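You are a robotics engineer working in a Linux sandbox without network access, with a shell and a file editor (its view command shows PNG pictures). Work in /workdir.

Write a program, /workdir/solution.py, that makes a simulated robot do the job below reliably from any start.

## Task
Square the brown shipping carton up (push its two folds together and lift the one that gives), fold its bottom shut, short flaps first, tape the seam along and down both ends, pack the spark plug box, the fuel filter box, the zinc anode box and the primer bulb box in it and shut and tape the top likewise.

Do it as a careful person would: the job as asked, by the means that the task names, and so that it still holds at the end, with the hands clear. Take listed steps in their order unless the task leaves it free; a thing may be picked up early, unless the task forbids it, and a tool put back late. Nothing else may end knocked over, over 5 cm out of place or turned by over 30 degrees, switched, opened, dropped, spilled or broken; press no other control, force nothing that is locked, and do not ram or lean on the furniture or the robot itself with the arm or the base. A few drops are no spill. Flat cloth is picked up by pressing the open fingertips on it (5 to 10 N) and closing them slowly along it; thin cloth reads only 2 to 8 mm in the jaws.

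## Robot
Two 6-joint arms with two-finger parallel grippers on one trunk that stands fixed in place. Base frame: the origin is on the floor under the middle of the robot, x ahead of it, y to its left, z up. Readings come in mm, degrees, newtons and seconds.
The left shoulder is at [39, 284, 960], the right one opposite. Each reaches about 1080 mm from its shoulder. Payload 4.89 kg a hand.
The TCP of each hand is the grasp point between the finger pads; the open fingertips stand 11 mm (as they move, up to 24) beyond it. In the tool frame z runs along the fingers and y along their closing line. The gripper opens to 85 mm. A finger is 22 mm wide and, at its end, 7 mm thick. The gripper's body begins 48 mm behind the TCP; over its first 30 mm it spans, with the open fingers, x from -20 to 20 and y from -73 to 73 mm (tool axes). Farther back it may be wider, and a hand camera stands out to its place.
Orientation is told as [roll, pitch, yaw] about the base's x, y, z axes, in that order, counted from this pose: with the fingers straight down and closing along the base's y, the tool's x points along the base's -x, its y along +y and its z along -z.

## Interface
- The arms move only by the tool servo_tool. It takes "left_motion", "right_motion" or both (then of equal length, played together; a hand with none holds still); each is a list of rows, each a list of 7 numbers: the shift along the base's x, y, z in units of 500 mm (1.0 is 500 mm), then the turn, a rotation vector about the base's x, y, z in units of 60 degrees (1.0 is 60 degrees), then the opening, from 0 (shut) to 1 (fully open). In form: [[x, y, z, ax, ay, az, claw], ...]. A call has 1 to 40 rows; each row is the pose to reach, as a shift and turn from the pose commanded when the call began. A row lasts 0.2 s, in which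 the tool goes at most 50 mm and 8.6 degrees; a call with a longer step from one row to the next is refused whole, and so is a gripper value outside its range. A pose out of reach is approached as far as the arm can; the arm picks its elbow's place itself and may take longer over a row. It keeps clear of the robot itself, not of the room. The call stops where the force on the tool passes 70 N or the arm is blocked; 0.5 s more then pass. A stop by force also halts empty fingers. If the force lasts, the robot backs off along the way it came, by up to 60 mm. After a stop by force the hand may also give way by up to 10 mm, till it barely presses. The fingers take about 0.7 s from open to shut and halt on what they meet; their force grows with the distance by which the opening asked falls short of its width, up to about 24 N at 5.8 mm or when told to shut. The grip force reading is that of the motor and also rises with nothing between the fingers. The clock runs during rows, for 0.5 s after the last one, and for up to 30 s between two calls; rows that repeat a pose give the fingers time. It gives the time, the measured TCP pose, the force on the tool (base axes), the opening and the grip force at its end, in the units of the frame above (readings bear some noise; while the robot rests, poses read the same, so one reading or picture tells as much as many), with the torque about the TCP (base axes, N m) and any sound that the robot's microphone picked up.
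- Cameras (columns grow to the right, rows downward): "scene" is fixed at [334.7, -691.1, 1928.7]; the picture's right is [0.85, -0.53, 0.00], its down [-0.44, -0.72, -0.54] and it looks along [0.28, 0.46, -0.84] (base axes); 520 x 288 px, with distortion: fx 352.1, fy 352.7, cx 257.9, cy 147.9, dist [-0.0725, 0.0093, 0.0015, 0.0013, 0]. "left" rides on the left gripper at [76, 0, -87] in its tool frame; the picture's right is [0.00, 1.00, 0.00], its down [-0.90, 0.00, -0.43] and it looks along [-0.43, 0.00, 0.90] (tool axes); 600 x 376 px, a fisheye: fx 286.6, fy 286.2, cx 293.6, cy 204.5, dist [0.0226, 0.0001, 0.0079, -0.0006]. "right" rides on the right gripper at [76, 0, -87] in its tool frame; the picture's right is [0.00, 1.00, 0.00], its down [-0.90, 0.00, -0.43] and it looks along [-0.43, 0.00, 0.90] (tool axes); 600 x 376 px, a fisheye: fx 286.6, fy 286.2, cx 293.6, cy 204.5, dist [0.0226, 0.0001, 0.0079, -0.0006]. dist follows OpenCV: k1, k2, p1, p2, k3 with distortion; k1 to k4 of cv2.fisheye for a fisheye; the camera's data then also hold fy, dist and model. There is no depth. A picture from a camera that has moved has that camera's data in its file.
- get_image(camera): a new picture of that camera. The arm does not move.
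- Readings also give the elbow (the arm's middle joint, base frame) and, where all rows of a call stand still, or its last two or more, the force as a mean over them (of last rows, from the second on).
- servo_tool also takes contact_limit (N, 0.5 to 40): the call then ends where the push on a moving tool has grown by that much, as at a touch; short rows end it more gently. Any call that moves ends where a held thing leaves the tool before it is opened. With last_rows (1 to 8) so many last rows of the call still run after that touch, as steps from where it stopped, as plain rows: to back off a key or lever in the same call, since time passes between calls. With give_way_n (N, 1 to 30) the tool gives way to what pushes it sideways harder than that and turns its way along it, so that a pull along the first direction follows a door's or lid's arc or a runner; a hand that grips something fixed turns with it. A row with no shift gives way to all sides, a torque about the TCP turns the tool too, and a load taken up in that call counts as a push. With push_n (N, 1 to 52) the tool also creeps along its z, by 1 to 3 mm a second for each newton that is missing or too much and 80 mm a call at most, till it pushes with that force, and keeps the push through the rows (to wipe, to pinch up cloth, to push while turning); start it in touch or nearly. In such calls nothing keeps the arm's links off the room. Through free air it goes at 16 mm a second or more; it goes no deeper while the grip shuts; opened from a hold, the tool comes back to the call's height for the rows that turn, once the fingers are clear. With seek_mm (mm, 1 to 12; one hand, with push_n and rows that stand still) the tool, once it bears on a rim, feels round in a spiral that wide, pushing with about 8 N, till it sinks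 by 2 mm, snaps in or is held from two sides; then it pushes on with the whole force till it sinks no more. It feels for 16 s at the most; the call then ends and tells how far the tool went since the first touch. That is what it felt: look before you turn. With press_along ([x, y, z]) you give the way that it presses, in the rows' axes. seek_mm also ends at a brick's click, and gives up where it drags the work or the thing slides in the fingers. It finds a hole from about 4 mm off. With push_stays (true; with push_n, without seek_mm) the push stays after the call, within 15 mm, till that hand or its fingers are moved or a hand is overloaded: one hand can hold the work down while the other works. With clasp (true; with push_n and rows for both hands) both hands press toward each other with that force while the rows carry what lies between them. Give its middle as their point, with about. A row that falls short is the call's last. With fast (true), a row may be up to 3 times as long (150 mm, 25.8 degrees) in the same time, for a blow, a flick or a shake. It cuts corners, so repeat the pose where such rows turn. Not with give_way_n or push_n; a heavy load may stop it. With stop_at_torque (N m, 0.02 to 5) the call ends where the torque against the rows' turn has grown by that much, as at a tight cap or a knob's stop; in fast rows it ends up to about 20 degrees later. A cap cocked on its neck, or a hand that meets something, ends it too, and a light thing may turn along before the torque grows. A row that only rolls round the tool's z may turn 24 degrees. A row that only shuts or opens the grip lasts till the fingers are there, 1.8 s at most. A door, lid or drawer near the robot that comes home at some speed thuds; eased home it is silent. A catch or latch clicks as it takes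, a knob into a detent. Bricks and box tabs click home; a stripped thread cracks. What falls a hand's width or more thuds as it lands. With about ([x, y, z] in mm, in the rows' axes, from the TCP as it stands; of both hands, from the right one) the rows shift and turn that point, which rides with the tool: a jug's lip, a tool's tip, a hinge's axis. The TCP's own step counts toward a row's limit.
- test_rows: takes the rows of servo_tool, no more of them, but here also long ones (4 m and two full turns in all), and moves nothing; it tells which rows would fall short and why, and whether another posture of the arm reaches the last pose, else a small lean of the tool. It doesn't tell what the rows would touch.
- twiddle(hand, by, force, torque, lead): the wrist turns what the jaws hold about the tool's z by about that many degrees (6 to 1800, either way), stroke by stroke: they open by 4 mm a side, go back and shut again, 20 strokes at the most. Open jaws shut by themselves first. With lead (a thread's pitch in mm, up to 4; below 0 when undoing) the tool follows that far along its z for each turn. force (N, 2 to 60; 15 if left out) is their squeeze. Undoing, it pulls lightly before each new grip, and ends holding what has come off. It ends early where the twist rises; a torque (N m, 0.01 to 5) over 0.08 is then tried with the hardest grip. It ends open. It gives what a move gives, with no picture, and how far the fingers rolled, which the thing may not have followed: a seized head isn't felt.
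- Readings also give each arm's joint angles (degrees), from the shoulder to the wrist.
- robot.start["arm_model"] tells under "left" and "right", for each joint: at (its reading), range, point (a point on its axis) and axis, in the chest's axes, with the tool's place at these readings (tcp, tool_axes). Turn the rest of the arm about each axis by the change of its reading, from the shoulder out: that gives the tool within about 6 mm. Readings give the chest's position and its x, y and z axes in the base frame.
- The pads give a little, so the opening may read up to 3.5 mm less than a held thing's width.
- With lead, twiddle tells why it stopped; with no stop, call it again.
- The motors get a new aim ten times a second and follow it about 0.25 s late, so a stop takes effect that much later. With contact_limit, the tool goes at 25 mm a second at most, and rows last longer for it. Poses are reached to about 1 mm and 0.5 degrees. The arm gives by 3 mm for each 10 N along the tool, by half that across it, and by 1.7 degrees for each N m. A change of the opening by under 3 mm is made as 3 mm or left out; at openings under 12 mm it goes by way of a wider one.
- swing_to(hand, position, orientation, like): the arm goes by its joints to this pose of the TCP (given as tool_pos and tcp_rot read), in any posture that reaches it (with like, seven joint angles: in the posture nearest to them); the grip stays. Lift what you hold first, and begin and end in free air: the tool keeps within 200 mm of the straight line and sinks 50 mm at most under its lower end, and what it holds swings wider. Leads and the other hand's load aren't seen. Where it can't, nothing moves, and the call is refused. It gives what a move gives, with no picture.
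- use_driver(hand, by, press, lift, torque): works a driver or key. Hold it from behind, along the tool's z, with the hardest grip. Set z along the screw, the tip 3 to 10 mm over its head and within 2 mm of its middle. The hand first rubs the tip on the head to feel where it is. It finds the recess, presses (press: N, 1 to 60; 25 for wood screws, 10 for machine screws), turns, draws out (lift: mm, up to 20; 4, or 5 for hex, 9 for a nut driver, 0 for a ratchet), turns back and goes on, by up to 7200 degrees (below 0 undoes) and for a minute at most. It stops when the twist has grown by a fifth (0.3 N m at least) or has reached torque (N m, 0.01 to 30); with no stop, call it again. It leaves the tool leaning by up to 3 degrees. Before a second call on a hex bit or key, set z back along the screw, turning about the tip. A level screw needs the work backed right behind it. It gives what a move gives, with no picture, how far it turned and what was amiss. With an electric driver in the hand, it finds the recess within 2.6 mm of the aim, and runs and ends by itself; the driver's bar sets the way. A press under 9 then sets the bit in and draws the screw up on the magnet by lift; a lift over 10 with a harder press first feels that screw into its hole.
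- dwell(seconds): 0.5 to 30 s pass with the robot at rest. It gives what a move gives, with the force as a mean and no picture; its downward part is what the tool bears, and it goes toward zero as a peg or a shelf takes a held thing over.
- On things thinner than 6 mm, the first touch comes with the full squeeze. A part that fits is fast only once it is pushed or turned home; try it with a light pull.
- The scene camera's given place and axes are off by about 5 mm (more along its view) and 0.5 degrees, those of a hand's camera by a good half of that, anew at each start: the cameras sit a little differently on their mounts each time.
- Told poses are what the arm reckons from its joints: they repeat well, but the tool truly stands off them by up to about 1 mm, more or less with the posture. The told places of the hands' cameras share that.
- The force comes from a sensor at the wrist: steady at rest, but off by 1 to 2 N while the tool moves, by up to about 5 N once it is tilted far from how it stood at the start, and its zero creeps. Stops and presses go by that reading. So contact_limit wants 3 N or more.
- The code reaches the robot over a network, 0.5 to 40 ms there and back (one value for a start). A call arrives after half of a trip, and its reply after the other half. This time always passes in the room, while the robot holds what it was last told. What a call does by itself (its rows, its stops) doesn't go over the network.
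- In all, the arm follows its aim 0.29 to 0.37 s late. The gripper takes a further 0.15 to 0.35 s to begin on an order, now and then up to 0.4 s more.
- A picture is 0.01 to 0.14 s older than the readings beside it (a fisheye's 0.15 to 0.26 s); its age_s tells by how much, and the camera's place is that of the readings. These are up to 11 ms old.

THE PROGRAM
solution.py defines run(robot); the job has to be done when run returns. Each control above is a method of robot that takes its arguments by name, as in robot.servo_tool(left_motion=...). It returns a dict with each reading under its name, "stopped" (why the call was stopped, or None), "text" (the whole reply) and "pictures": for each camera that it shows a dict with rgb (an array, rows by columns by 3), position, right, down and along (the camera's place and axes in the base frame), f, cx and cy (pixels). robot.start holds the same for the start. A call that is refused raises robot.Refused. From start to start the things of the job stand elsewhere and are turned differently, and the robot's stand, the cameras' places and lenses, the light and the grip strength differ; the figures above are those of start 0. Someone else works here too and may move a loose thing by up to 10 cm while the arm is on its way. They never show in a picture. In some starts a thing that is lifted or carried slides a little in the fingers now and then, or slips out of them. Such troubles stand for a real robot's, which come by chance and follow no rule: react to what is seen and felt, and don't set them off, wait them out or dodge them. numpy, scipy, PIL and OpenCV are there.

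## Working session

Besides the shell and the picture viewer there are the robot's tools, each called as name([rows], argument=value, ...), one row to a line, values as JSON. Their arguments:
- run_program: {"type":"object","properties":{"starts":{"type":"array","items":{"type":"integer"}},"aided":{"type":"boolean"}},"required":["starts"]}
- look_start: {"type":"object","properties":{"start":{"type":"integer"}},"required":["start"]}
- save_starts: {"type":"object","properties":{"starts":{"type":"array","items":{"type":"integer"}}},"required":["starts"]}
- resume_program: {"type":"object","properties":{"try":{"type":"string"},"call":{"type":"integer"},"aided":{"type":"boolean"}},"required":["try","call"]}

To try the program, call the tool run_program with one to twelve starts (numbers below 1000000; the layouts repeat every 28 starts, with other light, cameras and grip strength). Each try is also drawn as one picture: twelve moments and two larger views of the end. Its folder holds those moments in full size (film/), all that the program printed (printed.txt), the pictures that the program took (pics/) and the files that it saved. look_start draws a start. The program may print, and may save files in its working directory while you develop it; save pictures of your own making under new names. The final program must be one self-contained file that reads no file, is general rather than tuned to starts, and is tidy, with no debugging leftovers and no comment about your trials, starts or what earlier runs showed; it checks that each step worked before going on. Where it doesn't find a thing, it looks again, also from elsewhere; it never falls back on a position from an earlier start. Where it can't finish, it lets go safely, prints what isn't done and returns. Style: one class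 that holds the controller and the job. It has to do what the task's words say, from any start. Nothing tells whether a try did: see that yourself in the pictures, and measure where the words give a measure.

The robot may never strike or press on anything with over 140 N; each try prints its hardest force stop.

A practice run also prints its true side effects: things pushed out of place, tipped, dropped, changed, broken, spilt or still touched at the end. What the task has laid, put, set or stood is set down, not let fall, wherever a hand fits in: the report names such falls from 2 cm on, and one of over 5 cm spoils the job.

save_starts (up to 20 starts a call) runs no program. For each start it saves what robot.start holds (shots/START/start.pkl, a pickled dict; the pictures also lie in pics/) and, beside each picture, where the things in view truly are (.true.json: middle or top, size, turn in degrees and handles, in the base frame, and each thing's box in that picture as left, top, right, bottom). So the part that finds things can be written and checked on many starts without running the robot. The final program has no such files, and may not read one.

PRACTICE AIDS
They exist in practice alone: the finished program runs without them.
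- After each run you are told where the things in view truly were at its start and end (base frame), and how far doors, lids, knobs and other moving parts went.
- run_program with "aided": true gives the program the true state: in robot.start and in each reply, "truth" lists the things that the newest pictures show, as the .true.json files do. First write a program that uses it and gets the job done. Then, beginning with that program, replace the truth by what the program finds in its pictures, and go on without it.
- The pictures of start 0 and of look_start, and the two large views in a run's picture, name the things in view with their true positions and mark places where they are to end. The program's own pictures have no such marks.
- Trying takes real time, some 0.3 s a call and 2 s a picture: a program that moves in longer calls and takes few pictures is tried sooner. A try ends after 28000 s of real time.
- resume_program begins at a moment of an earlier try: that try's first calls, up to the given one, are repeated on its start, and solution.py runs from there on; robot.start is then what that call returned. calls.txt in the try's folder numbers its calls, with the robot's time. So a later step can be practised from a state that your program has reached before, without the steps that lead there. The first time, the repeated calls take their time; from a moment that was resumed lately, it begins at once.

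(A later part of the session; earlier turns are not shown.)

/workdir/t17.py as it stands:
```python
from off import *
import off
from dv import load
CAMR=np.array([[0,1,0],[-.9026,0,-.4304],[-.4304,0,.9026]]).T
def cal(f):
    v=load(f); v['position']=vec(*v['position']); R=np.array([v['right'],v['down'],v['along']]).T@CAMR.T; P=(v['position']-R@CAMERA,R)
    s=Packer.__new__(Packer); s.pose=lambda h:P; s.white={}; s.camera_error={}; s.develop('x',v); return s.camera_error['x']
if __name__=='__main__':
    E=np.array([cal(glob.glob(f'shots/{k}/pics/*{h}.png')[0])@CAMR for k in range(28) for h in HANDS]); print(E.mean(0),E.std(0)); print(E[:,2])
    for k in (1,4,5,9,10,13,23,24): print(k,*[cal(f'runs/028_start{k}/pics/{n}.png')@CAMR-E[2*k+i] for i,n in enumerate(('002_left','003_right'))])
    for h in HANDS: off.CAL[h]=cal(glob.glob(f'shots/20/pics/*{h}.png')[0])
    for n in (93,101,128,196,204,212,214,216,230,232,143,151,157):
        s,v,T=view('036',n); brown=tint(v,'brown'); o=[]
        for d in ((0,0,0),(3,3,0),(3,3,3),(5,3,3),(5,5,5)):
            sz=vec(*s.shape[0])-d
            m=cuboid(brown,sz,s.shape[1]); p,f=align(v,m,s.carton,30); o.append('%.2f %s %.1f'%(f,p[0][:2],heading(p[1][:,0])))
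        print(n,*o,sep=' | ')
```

```bash
cd /workdir && cat src/d_job.py
```

```text
    # Making room

    def survey(self):
        self.travel(left=self.viewpoint(610, 130), right=self.viewpoint(610, -420))
        self.edge = self.find_table_edge(self.look("left"))
        self.search("right", "tape gun", self.find_gun, vec(780, -420))
        self.flat = self.search("right", "flat carton", self.find_flat_carton, vec(780, -420))
        self.choose_spots()

    def choose_spots(self):
        """Where to square, pack and tape the carton: on the table, beside the tape gun and
        within reach of the hands."""
        beside_gun = (self.gun[0] + GUN_OUTLINE @ self.gun[1].T)[:, 1].max()
        self.flat_spot = (vec(max(735, self.edge + 115), max(beside_gun + 271, -200),
                              TABLE + FLAT[2] / 2), turn(UP, 90))
        x, y = np.clip(self.edge + 84, 725, 805), max(beside_gun + 225, -150)
        reached = self.foot["left"][1] + 38 - np.sqrt(895 ** 2 - (x - self.foot["left"][0]) ** 2)
        self.spots = {SQUARE: vec(x, max(y, reached), TABLE), ASKEW: vec(x, max(y, -115), TABLE)}

    def in_the_way(self, patch):
        """Whether a patch of the table is needed for the carton and the hands that work it."""
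        zones = [footprint((spot, turn(UP, azimuth)), vec(407, 337 if azimuth == SQUARE else 200))
                 for azimuth, spot in self.spots.items()]
        if self.carton is None:
            zones += [footprint(between(self.flat, self.flat_spot, share), vec(*FLAT) + 30)
                      for share in np.linspace(0, 1, 6)]
            zones += [footprint(self.flat_spot, vec(370, 190), vec(185, 35)),
                      footprint(self.flat_spot, vec(280, 280), vec(140, 0))]
        return any(overlap(patch, zone) > 0 for zone in zones)

    def other_boxes(self, name):
        return [footprint(place, vec(*size)) for other, (place, size) in self.boxes.items()
                if other != name]

    def free_spot(self, name):
        """The nearest place on the bare table where a box is out of the way and easy to take."""
        (middle, _), size = self.boxes[name]
        spots = plan_grid(np.arange(self.edge + 55, 930, 15), np.arange(60, 455, 15), middle[2])
        places = [(spot, turn(UP, angle)) for spot in spots.reshape(-1, 3) for angle in (0, 90)
                  if self.distance("left", spot) < REACH - 20]
        for gap in (40, 25):
            for place in sorted(places, key=lambda p: np.linalg.norm(p[0] - middle)):
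                room = footprint(place, vec(*size) + 2 * gap)
                if not (self.in_the_way(footprint(place, vec(*size) + 20))
                        or any(overlap(room, other) for other in self.other_boxes(name))):
                    return place
        raise RuntimeError(f"there is no room for the {name}")

    def find_boxes(self):
        for name in BOXES:
            if name not in self.packed:
                self.boxes[name] = self.search("left", name, lambda v, n=name: self.find_box(v, n),
                                               vec(780, 130))

    def clear_table(self):
        for _ in range(14):
            self.find_boxes()
            misplaced = [name for name, (place, size) in self.boxes.items()
                         if self.in_the_way(footprint(place, vec(*size))) or not self.grasp(name)]
            if not misplaced:
                return
            name = min(misplaced, key=lambda n: self.distance("left", self.boxes[n][0][0])
                       + (0 if self.grasp(n) else 500))
            if self.pick_box(name):
                self.put_box(name, self.free_spot(name))
        raise RuntimeError("the boxes stay in the way")

    def drag(self, start, goal, contacts, force):
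        """Presses shut fingers on a thing, at spots given in its own axes, and slides it."""
        ways = {}
        for hand, contact in contacts.items():
            tips = [outside(between(start, goal, share), (contact, np.eye(3)))[0]
                    for share in np.linspace(0, 1, 7)]
            far = max(tips, key=lambda tip, h=hand: self.distance(h, tip))
            slope = np.clip((self.distance(hand, far) - REACH + 20) / WRIST, 0.1, 0.62)
            home = heading(self.foot[hand] - far)
            axes = tool(leaning(level(home), np.degrees(np.arcsin(slope))),
                        level(home - 90 * HANDS[hand]))
            ways[hand] = [by_tip(tip + 7 * slope * UP, axes, 0) for tip in tips]
        self.travel(**{hand: shifted(way[0], 60 * UP) for hand, way in ways.items()})
        free = {hand: self.force(hand) for hand in ways}
        if self.move(limit=4, **{hand: shifted(way[0], 4 * UP) for hand, way in ways.items()}):
            raise RuntimeError("something is under the fingers")
        self.press(force, free)
        self.move(step=10, **{hand: [shifted(pose, self.aim[hand][0] - way[0][0]) for pose in way]
                              for hand, way in ways.items()})
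        self.move(**{hand: shifted(self.aim[hand], 60 * UP) for hand in ways})

    # Boxes

    def grasp(self, name):
        """A pose that takes a box across its width with room for the fingers, if there is one."""
        (middle, axes), size = self.boxes[name]
        poses = []
        for ahead, side in itertools.product((12, 0), (1, -1)):
            tip = at_height(middle + side * ahead * axes[:, 0], TABLE + max(7, size[2] - 26))
            pose = by_tip(tip, tool(-UP, side * axes[:, 0]), size[1] / 85)
            fingers = footprint(pose, vec(28, size[1] + 44))
            if (self.distance("left", tip) < REACH + 15 and abs(self.wrist_roll("left", pose)) < 165
                    and not any(overlap(fingers, other) for other in self.other_boxes(name))):
                poses.append((*pose[:2], (size[1] + 16) / 85))
        return poses[0] if poses else None

    def pick_box(self, name):
        """Lifts a box. Where it can't be taken, draws it toward free room and returns False."""
        for _ in range(4):
            place, size = self.boxes[name]
            pose = self.grasp(name)
            if not pose:
                way = self.free_spot(name)[0] - place[0]
                goal = place[0] + unit(way) * min(np.linalg.norm(way), 160), place[1]
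                self.drag(place, goal, {"left": size[2] / 2 * UP}, 5)
                return False
            over = (at_height(pose[0], TABLE + 140), *pose[1:])
            if self.missed("left", over) < 15 and angle_between(over[1], self.aim["left"][1]) < 15:
                break
            self.travel(left=over)
            seen = self.find_box(self.look("left"), name)
            if seen is None:
                return False
            self.boxes[name] = seen
        else:
            return False
        self.move(left=(at_height(pose[0], TABLE + size[2] + 45), *pose[1:]))
        if self.move(left=pose, step=4, limit=4):
            self.nudge("left", 4 * UP)
            if self.aim["left"][0][2] - 20 > TABLE + size[2] - 8:
                self.nudge("left", 60 * UP)
                return False
        self.grip("left", 0)
        if abs(self.width("left") - size[1] + 1) > 5:
            self.grip("left", pose[2])
            self.nudge("left", 60 * UP)
            return False
        middle, axes = within(self.pose("left"), place)
        self.held["left"] = middle * (1, 0, 1), np.diag([1, -1, -1])
        self.nudge("left", 62 * UP, step=20)
        return True

    def put_box(self, name, place):
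        ways = [self.holding("left", (place[0], turn(UP, angle) @ place[1])) for angle in (0, 180)]
        pose = min(ways, key=lambda way: abs(self.wrist_roll("left", way)))
        self.move(left=[shifted(pose, 62 * UP), shifted(pose, 20 * UP)], step=30)
        self.set_down("left", 30, (self.boxes[name][1][1] + 16) / 85)
        self.nudge("left", 60 * UP)

    def set_down(self, hand, depth, opening):
        if not self.lower(depth, hand):
            raise RuntimeError("there is nothing to set the load on")
        del self.held[hand]
        self.grip(hand, opening)

    def pack(self, name):
        """The boxes go into the carton in two stacks, the hand's camera toward the middle."""
        self.locate_carton()
        self.travel(right=self.parked("right"))
        for _ in range(6):
            if self.pick_box(name):
                break
            self.find_boxes()
        else:
            raise RuntimeError(f"the {name} can't be taken")
        size = self.boxes[name][1]
        side = (1, -1, -1, 1)[len(self.packed)]
        below = 7 + sum(high for at, high in self.packed.values() if at == side)
        place = outside(self.carton, (vec(50 * side, 0, below + size[2] / 2 - LID),
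                                      turn(UP, 90 + 90 * side)))
        pose = self.holding("left", place)
        above = at_height(pose[0], 885), *pose[1:]
        entry = at_height(above[0] + self.carton[1][:, 0] * 45 * (side < 0), 970), *pose[1:]
        self.move(left=[shifted(self.aim["left"], UP * (970 - self.aim["left"][0][2])), entry], rest=1)
        if self.move(left=[above, shifted(pose, 12 * UP)], limit=4):
            raise RuntimeError(f"the {name} meets something on its way in")
        self.set_down("left", 24, (size[1] + 9) / 85)
        self.packed[name] = side, size[2]
        del self.boxes[name]
        opening = self.aim["left"][2]
        self.move(left=[(*above[:2], opening), (*entry[:2], opening)], step=30)
        self.move(left=shifted(self.aim["left"], vec(-60, 80, CLEAR - 970)))

    # Squaring and carrying the carton

    def lay_ready(self):
        """Slides the flat carton to its spot."""
        for _ in range(8):
            self.travel(left=self.parked("left"))
            self.flat = self.search("right", "flat carton", self.find_flat_carton, self.flat[0])
            angle = angle_between(self.flat[1], self.flat_spot[1])
            if np.linalg.norm(self.flat[0] - self.flat_spot[0]) < 15 and angle < 5:
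                return
            goal = between(self.flat, self.flat_spot, min(1, 50 / max(angle, 1)))

            def awkward(contact, places=(self.flat, goal)):
                arms = [axes @ contact for _, axes in places]
                beyond = max(self.distance(hand, middle + side * arm) - REACH - 90
                             for hand, side in HANDS.items() for (middle, _), arm in zip(places, arms))
                return 3 * max(beyond, 0) - min(*(arm[1] for arm in arms), 110) - np.hypot(*contact[:2])

            rim = [vec(u, v, 0) for u in range(-160, 161, 40) for v in range(-100, 101, 25)]
            contact = min(rim, key=awkward)
            self.drag(self.flat, goal, {hand: side * contact + 7 * UP
                                        for hand, side in HANDS.items()}, 8)
            self.flat = goal
        raise RuntimeError("the flat carton doesn't slide to its spot")

    def square_up(self):
        """Pushes the two folds together and lifts the right one. Then presses the carton well
        past square, as its creases keep only a part of any bend."""
        self.lay_ready()
        table = dict.fromkeys(HANDS, 0.0)

        def finger(hand, u, z, lean, inset, opening):
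            axes = tool(leaning(vec(HANDS[hand], 0, 0), lean), vec(0, 1, 0))
            tip = vec(u, 0, z + table[hand] - FLAT[2] / 2) + inset * axes[:, 1]
            return by_tip(*outside(self.flat, (tip, axes)), opening)

        def left(u, z=0, lean=12):
            """The shut fingers' inner edge is at u, and their lowest one z over the table."""
            return finger("left", u, z + 14 * sin(lean), lean, 7, 0)

        def right(u, z, lean=25):
            """The outer finger's inner edge is at u and z; the other one hovers over the card."""
            return finger("right", u, z, lean, 12, 0.28)

        def pressed(angle):
            return right(-40 - 150 * cos(angle), 150 * sin(angle), 8)

        self.travel(left=left(200, 60), right=right(-200, 60))
        self.move(left=left(200, 22), right=right(-200, 25))
        for hand, pose in (("left", left(200)), ("right", right(-200, 3))):
            touched = self.lower(27, hand)
            table[hand] = self.pose(hand)[0][2] - pose[0][2]
            if not touched or abs(table[hand]) > 3:
                raise RuntimeError("the table beside the folds is not free")
        self.move(left=left(200), right=right(-200, 9.5))
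        self.move(left=left(181), right=right(-181, 9.5), step=3, rest=1)
        if (self.force("left") - self.force("right")) @ self.flat[1][:, 0] < 5:
            raise RuntimeError("the folds are not between the fingers")
        self.move(right=right(-180, 34.5), step=4, rest=1)
        self.move(left=left(177), right=right(-176, 34.5), step=1, rest=3)
        angles = (20, 30, 45, 60, 75, 85)
        self.move(left=[left(183, 1, min(1.15 * angle, 50)) for angle in angles],
                  right=[right(-35 - 145 * cos(a), 3.5 + 145 * sin(a)) for a in angles], step=8)
        self.move(right=[pressed(87), pressed(90)], rest=1)
        self.nudge("left", self.flat[1] @ (110, 0, 110))
        self.move(right=[pressed(angle) for angle in range(92, 135, 3)], rest=2)
        self.move(right=[pressed(angle) for angle in range(128, 79, -4)])
        self.nudge("right", self.flat[1] @ (-15, 0, 40), step=8)
        self.shape, self.carton = LYING, outside(self.flat, (vec(50, 0, 73.5), np.eye(3)))
        try:
            self.locate_carton()
        except RuntimeError:
            self.carton = None
            raise

    def locate_carton(self):
        self.travel(left=self.parked("left"),
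                    right=self.viewpoint(*self.carton[0][:2] + (-170, 0)))
        self.carton = self.search("right", "carton", self.find_carton, self.carton[0])

    @staticmethod
    def clasp(key):
        """Both hands' poses at the end walls, for the carton's middle and heading, the lean of
        the hands toward the robot and their gap from the walls."""
        middle, (azimuth, lean, gap) = key[:3], key[3:]
        along, ahead = level(azimuth), leaning(level(azimuth + 90), lean)
        poses = {}
        for hand, side in HANDS.items():
            axes = tool(ahead * sin(50) - side * along * cos(50), side * along)
            poses[hand] = middle + side * (112.5 + gap) * along + axes @ (11, 0, -19), axes, 0.65
        return poses

    def sweep(self, *keys, **options):
        steps = []
        for one, other in zip(keys, keys[1:]):
            count = max(int(np.ceil(np.max(np.abs(other - one) / (20, 20, 20, 5, 6, 6)))), 1)
            steps += [self.clasp(key) for key in np.linspace(one, other, count + 1)[1:]]
        return self.move(**{hand: [step[hand] for step in steps] for hand in HANDS}, **options)

    def carry(self, azimuth, shape):
        """Takes the carton between both hands to the work spot; where it is to get another
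        shape, rolls it over forward by a quarter turn on the way."""
        def key(place, its_shape, lean):
            return vec(*place[0] + 0.7 * place[1] @ its_shape[1], heading(place[1][:, 0]), lean, -4)

        def off(at):
            return at + vec(*100 * level(at[3] + 90) + 140 * UP, 0, 0, gap)

        self.locate_carton()
        rolls = shape != self.shape
        middle = self.spots[azimuth] + (shape[0][2] / 2 - shape[1][2]) * UP
        gap = 48 if self.shape == LYING else 30
        start = key(self.carton, self.shape, 55 if rolls else 27)
        goal = key((middle, turn(UP, azimuth)), shape, -35 if rolls else 27)
        up, apart = np.eye(6)[2], gap * np.eye(6)[5]
        self.travel(**self.clasp(off(start)))
        self.move(**self.clasp(start + apart))
        free = self.force("left") - self.force("right")
        self.sweep(start + apart, start, rest=2)
        if (self.force("left") - self.force("right") - free) @ level(start[3]) < 12:
            raise RuntimeError("the carton is not between the hands")
        height = 900 if rolls else start[2] + 12
        self.sweep(start, start + (height - start[2]) * up, goal + (height - goal[2]) * up,
                   goal + 10 * up)
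        self.shape, self.carton = shape, (middle, turn(UP, azimuth))
        self.lower(22, *HANDS)
        goal[2] += self.pose("left")[0][2] - self.clasp(goal)["left"][0][2]
        self.sweep(goal, goal + apart, off(goal))
        self.locate_carton()
        if rolls and np.linalg.norm(self.carton[0] - middle) < 12:
            self.bias += self.carton[0] - middle
            self.carton = middle, self.carton[1]

    # Folding

    def at_carton(self, axes, opening, u, v, z):
        """The pose with the fingertips at a spot, all in the carton's axes, z over the hinges."""
        return by_tip(*outside(self.carton, (vec(u, v, z + HINGE), axes)), opening)

    def fold_shut(self):
        """Folds the short flaps, then the long ones, and leaves the left hand holding both."""
        self.locate_carton()
        along, across, _ = np.eye(3)

        def left(*spot, opening=0.5):
            return self.at_carton(tool(leaning(along, 35), along), opening, *spot)

        def right(*spot):
            return self.at_carton(tool(-UP, across), 1, *spot)

        def on_flap(angle, radius, off):
            return radius * sin(angle) - off * cos(angle), radius * cos(angle) + off * sin(angle)

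        def pinch(angle, opening=0, back=0, sink=0):
            flap = -leaning(across, angle)
            axes = tool(-flap * cos(48) - along * sin(48), along)
            point = vec(90, -75, HINGE - sink) + 58 * flap - axes @ (0, 0, back)
            return (*outside(self.carton, (point - 1.7 * np.cross(flap, along), axes)), opening)

        def on_far_flap(angle):
            inward, z = on_flap(angle, 48, 3.5)
            return right(-20, inward - 86, z)

        def on_near_flap(angle):
            inward, z = on_flap(angle, np.interp(angle, (30, 80), (61, 48)), 3.5)
            return left(60, 50.4 - inward, z + 6.3, opening=0.58)

        self.travel(left=left(135, 0, 110), right=right(-82.5, 0, 110))
        free_right = self.force("right")
        self.move(left=left(135, 0, 45), right=right(-82.5, 0, 45))
        angles = range(-5, 95, 6)
        self.move(left=[left(110 - d, 0, z - 3.5) for d, z in (on_flap(a, 44, 10.5) for a in angles)],
                  right=[right(d - 67.5, 0, z - 3.5)
                         for d, z in (on_flap(min(a, 88), 46, 3.5) for a in angles)])
        self.move(right=right(0, 0, 3), step=8)
        self.move(right=right(0, 0, -8), step=4, rest=1)

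        self.move(left=[left(90, 0, 110), pinch(0, 0.5, 75)])
        self.move(left=pinch(0, 0.5), step=20)
        self.grip("left", 0)
        if not 1.5 < self.width("left") < 7:
            raise RuntimeError("the long flap is not between the fingers")
        self.move(left=[pinch(a, sink=3) for a in (0, 0, 4, 8, 12, *range(15, 46, 5))])
        self.move(right=right(0, 5, 75))
        self.move(left=[pinch(a, sink=2) for a in (50, 55, 60)])
        self.move(right=shifted(on_far_flap(60), 45 * UP))
        self.move(right=on_far_flap(60), step=15)
        self.move(left=[pinch(60, 0.3)] * 2 + [pinch(60, 0.3, 70)])
        self.move(right=[on_far_flap(a) for a in range(65, 91, 5)], rest=1)
        self.press(17, {"right": free_right})

        self.move(left=[left(160, 0, 80, opening=0.58),
                        shifted(on_near_flap(-10), 85 * self.carton[1][:, 0])])
        free_left = self.force("left")
        self.move(left=[on_near_flap(a) for a in range(-10, 86, 5)])
        self.move(left=left(60, 2, 5, opening=0.58), step=3, rest=1)
        self.move(right=right(-20, -38, 40))
        self.press(13, {"left": free_left})
        self.shape = BOTTOM_UP if self.shape == STANDING else SHUT
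        self.move(right=self.viewpoint(*self.carton[0][:2] + (-170, -100)), rest=1)
        self.carton = self.find_carton(self.look("right")) or self.carton

    # Taping

    def gun_grasp(self, place, opening):
        axes = tool(vec(1, 0, -1), vec(1, 0, 1))
        return (*outside(place, (GUN_GRIP, axes)), opening)

    def gun_aloft(self, azimuth):
        """A pose in free air on the right, where the gun can be swung round."""
        return vec(600, -500, 1090), tool(-UP, level(azimuth)), 0

    def pick_gun(self):
        for _ in range(4):
            over = shifted(self.gun_grasp(self.gun, 0.6), 130 * UP)
            if self.missed("right", over) < 15:
                break
            self.travel(right=over)
            view, last = self.look("right"), self.gun
            if self.find_gun(view) is None:
                self.search("right", "tape gun", self.find_gun, last[0])
        self.move(right=shifted(self.gun_grasp(self.gun, 0.6), 50 * UP))
        if self.move(right=self.gun_grasp(self.gun, 0.6), limit=6):
            raise RuntimeError("the fingers don't get down beside the gun's handle")
        self.grip("right", 0)
        if abs(self.width("right") - HANDLE_SIZE[1]) > 4:
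            raise RuntimeError("the gun's handle is not between the fingers")
        self.held["right"] = within(self.gun_grasp(self.gun, 0), self.gun)
        self.hub = self.hub_in_hand(), self.held["right"]
        self.nudge("right", 80 * UP, step=15)
        self.move(right=[shifted(self.aim["right"], 150 * UP),
                         self.gun_aloft(heading(self.gun[1][:, 0]))])

    def hub_in_hand(self):
        view = self.look("right")
        place = outside(self.pose("right"), self.held["right"])
        place, found = align(view, gun_model(view, False), place, 12, 0.2, axis=1)
        if found < 0.4:
            raise RuntimeError("the gun is not as it should be in the hand")
        return within(self.pose("right"), outside(place, (ROLL, np.eye(3))))[0]

    def check_gun(self):
        """Follows how the gun has turned and slid between the pads, by its roll's hub."""
        first_hub, first = self.hub
        before = ROLL - GUN_GRIP
        now = before + (self.hub_in_hand() - first_hub) @ first[1]
        along = np.sqrt(now[0] ** 2 + now[2] ** 2 - before[2] ** 2)
        angle = heading(vec(along, before[2])) - heading(now[::2])
        axes = turn(vec(0, 1, 0), angle)
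        slid = GUN_GRIP + axes @ (vec(along - before[0], 0, 0) - GUN_GRIP)
        self.held["right"] = outside(first, (slid, axes))
        return angle

    def put_gun_back(self):
        self.move(right=[shifted(self.aim["right"], UP * max(1090 - self.aim["right"][0][2], 0)),
                         self.gun_aloft(ASKEW + 100),
                         self.gun_aloft(heading(self.gun[1][:, 0]))], rest=1)
        self.check_gun()
        pose = self.holding("right", self.gun)
        self.move(right=[shifted(pose, 230 * UP), shifted(pose, 25 * UP)], step=30)
        self.set_down("right", 40, 0.6)
        self.nudge("right", 130 * UP)

    def gun_at(self, u, z, slant):
        """The pose with the gun's roller over the seam, z above the lid, the gun slanting back."""
        along = vec(1, 0, 0)
        axes = tool(vec(0, 1, 0), leaning(-along, slant))
        return self.holding("right", outside(self.carton, (vec(u, 0, z + LID) - axes @ ROLLER, axes)))

    def hold_aside(self):
        """Moves the left hand off the seam and holds the carton down beside it."""
        pose = self.at_carton(tool(leaning(level(-42), 40), vec(0, -1, 0)), 0, 35, -58, 15)
        lifted = shifted(self.aim["left"], 25 * UP)
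        self.move(left=[lifted, shifted(lifted, self.carton[1] @ (30, -50, 30)),
                        shifted(pose, 40 * UP), pose], rest=1)
        free = self.force("left")
        self.nudge("left", -9 * UP, step=4, rest=1)
        self.press(14, {"left": free})

    def roll(self, *spots):
        """Runs the roller through spots (u, z, facing, slant), where facing is the angle of the
        card's normal from upright. The hand aims as far into the card as it gives under 4 N."""
        poses = []
        for u, z, facing, slant in spots:
            normal = vec(sin(facing), cos(facing))
            lever = (turn(UP, slant) @ (196, 32, 0))[:2]
            give = (0.3 * np.eye(2) + 4.7e-5 * np.outer(lever, lever)) @ normal
            poses.append(self.gun_at(*vec(u, z) + self.path_error - 4 * give, slant))
        self.move(right=poses, rest=2)
        return normal, give @ normal

    def roll_on(self, *spots):
        """Rolls, and then corrects the path until the roller bears on the card as it should."""
        for _ in range(10):
            normal, give = self.roll(*spots)
            zero = [np.interp(spots[-1][3], SLANTS, part) for part in np.transpose(self.unloaded)]
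            excess = ((self.force("right") - zero) @ self.carton[1])[::2] @ normal - 4
            self.path_error += 0.8 * give * normal * np.clip(excess, -4, 8)
            if -1.5 < excess < 2.5:
                return
            spots = spots[-1:]
        raise RuntimeError("the roller doesn't bear on the carton")

    def round_corner(self, side, facings, slant):
        """Goes round a corner with some room, so that the roller can't catch on it."""
        self.path_error += 6 * vec(sin(facings[-1]), cos(facings[-1]))
        spots = [(side * 108.5 + 17 * sin(a), 17 * cos(a) - 5, a, slant) for a in facings]
        self.roll_on(*spots)

    def tape(self):
        """Rolls the tape up the right end, along the seam and down the left end, and cuts it."""
        last, first = SLANTS[0], SLANTS[-1]
        aloft = self.gun_aloft(ASKEW + 100)
        self.move(right=aloft)
        self.unloaded, self.path_error = [], np.zeros(2)
        for slant in SLANTS:
            self.move(right=(aloft[0], *self.gun_at(0, 0, slant)[1:]), rest=3)
            self.unloaded.append(self.force("right"))
        self.move(right=[shifted(self.gun_at(-160, 0, first), self.carton[1] @ (0, 100, 0)),
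                         self.gun_at(-145, -10, first)], rest=1)
        self.check_gun()
        self.move(right=self.gun_at(-145, -60, first))
        self.roll_on(*[(u, -60, -90, first) for u in (-145, -140, -135, -130, -125.5)])
        for heights in (range(-55, -29, 5), range(-25, -9, 5)):
            self.roll_on(*[(-125.5, z, -90, first) for z in heights])
        self.round_corner(-1, range(-90, 1, 15), first)
        for spots in (range(-100, -69, 5), range(-65, -29, 5), range(-25, 11, 5)):
            self.check_gun()
            self.roll_on(*[(u, 12, 0, first * (10 - u) / 110) for u in spots])
        self.hold_aside()
        for spots in (range(15, 41, 5), range(45, 71, 5), range(75, 101, 5)):
            self.check_gun()
            self.roll_on(*[(u, 12, 0, last * (u - 10) / 90) for u in spots])
        self.round_corner(1, range(0, 91, 15), last)
        for heights in (range(-10, -36, -5), range(-40, -61, -5)):
            self.roll_on(*[(125.5, z, 90, last) for z in heights])
        for slant in range(-55, -29, 5):
            self.roll((125.5, -60, 90, slant))
            if "snap" in self.now["text"]:
                break
        self.move(right=self.gun_at(145, -62, slant), step=5)
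        self.move(right=[self.gun_at(150, 40, -40), self.gun_at(0, 80, 0)], step=20)
        self.move(right=aloft)
        self.move(left=[shifted(self.aim["left"], 60 * UP), self.parked("left")])

    # The job

    def steps(self):
        return [("find the things", self.survey),
                ("make room for the carton", self.clear_table),
                ("square the carton up", self.square_up),
                ("stand the carton bottom up", lambda: self.carry(SQUARE, STANDING)),
                ("turn the carton for taping", lambda: self.carry(ASKEW, STANDING)),
                ("fold the bottom shut", self.fold_shut),
                ("take the gun", self.pick_gun),
                ("tape the bottom", self.tape),
                ("put the gun back", self.put_gun_back),
                ("turn the carton back", lambda: self.carry(SQUARE, BOTTOM_UP)),
                ("lay the carton on its side", lambda: self.carry(SQUARE, ON_ITS_SIDE)),
                ("stand the carton upright", lambda: self.carry(SQUARE, UPRIGHT)),
                *[(f"pack the {name}", lambda name=name: self.pack(name)) for name in BOXES],
                ("turn the carton for taping", lambda: self.carry(ASKEW, UPRIGHT)),
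                ("fold the top shut", self.fold_shut),
                ("take the gun", self.pick_gun),
                ("tape the top", self.tape),
                ("put the gun back", self.put_gun_back),
                ("clear the hands", lambda: self.travel(left=self.parked("left"), right=self.parked("right")))]
```

```bash
cd /workdir && cat mk.py dev_tail.py lg.sh off.py t18.py
```

```text
#!/usr/bin/env python3
"""mk.py [final] | [last=N] [from=RUN:STEP] [plain=1]"""
import sys,glob,base64,pickle
a=dict(x.split('=') if '=' in x else (x,1) for x in sys.argv[1:])
src=''.join(open(f).read() for f in sorted(glob.glob('/workdir/src/*.py')))
if 'final' not in a:
    st=''
    if 'from' in a:
        r,k=a['from'].split(':'); f=glob.glob(f'/workdir/runs/{r}*/state{int(k):02d}.pkl')[0]; b=open(f,'rb').read(); st=base64.b64encode(b).decode(); print(f,'resume at call',pickle.loads(b)[1])
    src+=open('/workdir/dev_tail.py').read()+f"\nLAST={a.get('last','None')}\nPLAIN={a.get('plain',0)}\nSTATE='{st}'\n"
compile(src,'s','exec'); open('/workdir/solution.py','w').write(src)


# ---- dev only
import pickle, base64, traceback, time as _time
np.set_printoptions(precision=1, suppress=True, linewidth=200)
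class Counting:
    def __init__(s, robot, n): s.r = robot; s.n = n; s.start = robot.start; s.Refused = robot.Refused
    def __getattr__(s, name):
        f = getattr(s.r, name)
        def call(**kw):
            o = f(**kw); s.n += 1
            return o
        return call
class Dev(Packer):
    def __init__(s, robot):
        s.truth = {}; s.logf = open('log.txt', 'w')
        Packer.__init__(s, robot); s.see_truth(robot.start)
    def see_truth(s, o):
        t = o.get('truth')
        if t:
            for x in (t['things'] if isinstance(t, dict) else t): s.truth[x['name']] = x
    def log(s, *a): print(*a, file=s.logf, flush=True)
    def ang(s):
        g = lambda n: f"{s.truth['brown shipping carton '+n]['now']:.0f}" if 'brown shipping carton '+n in s.truth else '-'
        c = s.truth.get('brown shipping carton', {})
        return ','.join('%.0f' % v for v in c.get('centre', [])) + f" {c.get('yaw')} {c.get('tilt')} W" + g('left wall') + ' B' + ','.join(g(a+' bottom flap') for a in ('left','right','front','back')) + ' T' + ','.join(g(a+' top flap') for a in ('left','right','front','back'))
    def note(s, o):
        Packer.note(s, o); s.see_truth(o)
        fr = [f.name + ':%d' % f.lineno for f in traceback.extract_stack() if f.filename.endswith('solution.py') and f.name not in ('note','send','move','run','<lambda>','nudge','work','attempt','<module>')]
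        f = lambda v, k=0: ','.join(f'{a:.{k}f}' for a in v)
        extra = ' '.join(l for l in o['text'].split('\n') if l.startswith('heard'))
        if o.get('pictures') and 'look' in fr[-1]: s.log(s.robot.n, 'PIC', list(o['pictures']), '>'.join(fr[-3:-1]))
        else: s.log(s.robot.n, 't%.0f' % o['time'], '>'.join(fr[-2:]), *[f"{h[0].upper()} {f(o[h+'_tool_pos'])} F {f(o[h+'_ft_force'],1)} g{o[h+'_grip_width']:.0f}" for h in HANDS], '|', s.ang() if s.truth else '', extra, ('STOP ' + o['stopped'][:70]) if o.get('stopped') else '')
        return o
    def develop(s, hand, view):
        pickle.dump((dict(view), s.pose(hand), s.held, s.carton, s.shape, s.gun, s.edge, s.white, s.camera_error, dict(s.truth)), open('v%03d.pkl' % s.robot.n, 'wb'))
        return Packer.develop(s, hand, view)
    def find_carton(s, view):
        r = Packer.find_carton(s, view); s.log('   carton', None if r is None else (r[0], round(heading(r[1][:, 0]), 1)), 'expected', s.carton[0], s.ang()); return r
    def find_flat_carton(s, view):
        r = Packer.find_flat_carton(s, view); s.log('   flat', None if r is None else (r[0], round(heading(r[1][:, 0]), 1)), s.ang()); return r
    def find_box(s, view, name):
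        r = Packer.find_box(s, view, name); t = s.truth.get(name, {}); s.log('   ', name, None if r is None else (r[0][0], round(heading(r[0][1][:, 0]), 1), r[1]), t.get('centre'), t.get('yaw')); return r
    def check_gun(s):
        s.look("left"); r = Packer.check_gun(s); p = outside(s.pose('right'), s.held['right']); t = s.truth.get('red tape gun', {})
        s.log('   gun angle %.1f' % r, 'middle', p[0], 'tilt %.1f' % np.degrees(np.arccos(p[1][2, 2])), t.get('centre'), t.get('tilt')); return r
    def dump(s, k):
        d = {a: b for a, b in s.__dict__.items() if a not in ('robot', 'logf', 'views')}
        d['now'] = {a: b for a, b in s.now.items() if a not in ('pictures', 'truth')}
        pickle.dump((k, s.robot.n, d), open('state%02d.pkl' % k, 'wb'))
        s.log('== step', k, 'call', s.robot.n, 't', s.now['time'])
    def steps(s):
        def wrapped(k, name, step):
            def go():
                if k not in s.dumped: s.dump(k); s.dumped.add(k)
                s.log('--', name); step()
            return name, go
        s.dumped = set(); all_ = Packer.steps(s)
        return [wrapped(k, *st) for k, st in enumerate(all_)][s.first:LAST]
def run(robot):
    k, n, d = pickle.loads(base64.b64decode(STATE)) if STATE else (0, 0, {})
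    r = Counting(robot, n); r.start = {**d.get('now', {}), **robot.start}
    s = Dev(r); now = s.now; s.__dict__.update(d); s.now = now; s.first = k
    if s.shape and s.shape[0] == (227.0, 251.0, 157.0): s.shape = LYING
    if k and not s.spots: s.choose_spots()
    try:
        if hasattr(s, 'work') and not PLAIN: s.work()
        else:
            for name, step in s.steps(): step()
        s.dump(LAST or 99)
    except Exception as e:
        s.log(traceback.format_exc()); print('FAILED', repr(e), 'call', r.n)
    print('calls', r.n, 't', s.now['time'], s.ang())
#!/bin/bash
# lg.sh [run prefix] from to : show log lines
d=$(ls -d /workdir/runs/$1* | tail -1); awk -v a=${2:-0} -v b=${3:-9999} '$1 ~ /^[0-9]+$/ {n=$1} n>=a && n<=b' $d/log.txt | sed 's/brown shipping //; s/np.float64//g; s/array//g' | cut -c1-${4:-200}
"""offline helper: from off import *; s,v,T=view('032',80)"""
import glob,pickle,numpy as np
exec(''.join(open(f).read() for f in sorted(glob.glob('/workdir/src/*.py'))))
np.set_printoptions(precision=1,suppress=True,linewidth=200)
CAL={}
def view(run,n):
    v,pose,held,carton,shape,gun,edge,white,aside,T=pickle.load(open(glob.glob(f'/workdir/runs/{run}*/v{n:03d}.pkl')[0],'rb'))[:10]
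    s=Packer.__new__(Packer); s.pose=lambda h:pose; s.held,s.carton,s.shape,s.gun,s.edge,s.white,s.camera_error=held,carton,shape,gun,edge,white,{h:e for h,e in aside.items() if np.ndim(e)}; s.camera_error.update(CAL); s.bias=np.zeros(3)
    hand='left' if np.any([abs(0)]) else None
    line=[l for l in open(glob.glob(f'/workdir/runs/{run}*/log.txt')[0]) if l.startswith(f'{n} PIC')][0]
    return s,s.develop('left' if "'left'" in line else 'right',v),T
def draw(v,model,place,k=2,img=None):
    im=cv2.resize((v['rgb'] if img is None else np.dstack([img*255]*3).astype(np.uint8))[:,:,::-1],None,fx=k,fy=k,interpolation=cv2.INTER_CUBIC)
    for m,p,n in model((v['position']-place[0])@place[1]):
        for q in project(v,place[0]+p@place[1].T): cv2.circle(im,(int((q[0]+.5)*k),int((q[1]+.5)*k)),1,(0,255,0),-1)
    return im
from t17 import *
for h in HANDS: off.CAL[h]=cal(glob.glob(f'shots/20/pics/*{h}.png')[0])
ims=[]
for n in (143,151,154,157):
    s,v,T=view('036',n); r,_,_=view('036',n+1); gun=outside(r.pose(0),s.held['right']); t=T['red tape gun']
    m=mirrored(tint(v,'orange'),[(vec(*a)-GUN_GRIP,vec(*b)-GUN_GRIP,c) for a,b,c in TAPE_EDGES],(1,1,-1))
    piv=outside(gun,(GUN_GRIP,np.eye(3))); p,f=align(v,m,piv,15,free=(4,))
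    car=(vec(719.1,-116,865.5),turn(UP,136))
    d=vec(*t['centre'])-t['handles'][0]
    print(n,f,'angle',Rotation.from_matrix(piv[1].T@p[1]).as_rotvec(degrees=True),'roller',within(car,outside(p,(ROLLER-GUN_GRIP,np.eye(3))))[0],'believed',within(car,outside(gun,(ROLLER,np.eye(3))))[0],'true v',(vec(*t['centre'])+d*141/88-car[0])@car[1][:,1])
    ims.append(np.vstack([draw(v,m,p,4)[1050:,950:1400],draw(v,m,p,4,tint(v,'orange'))[1050:,950:1400]]))
cv2.imwrite('o.png',np.hstack(ims))
```

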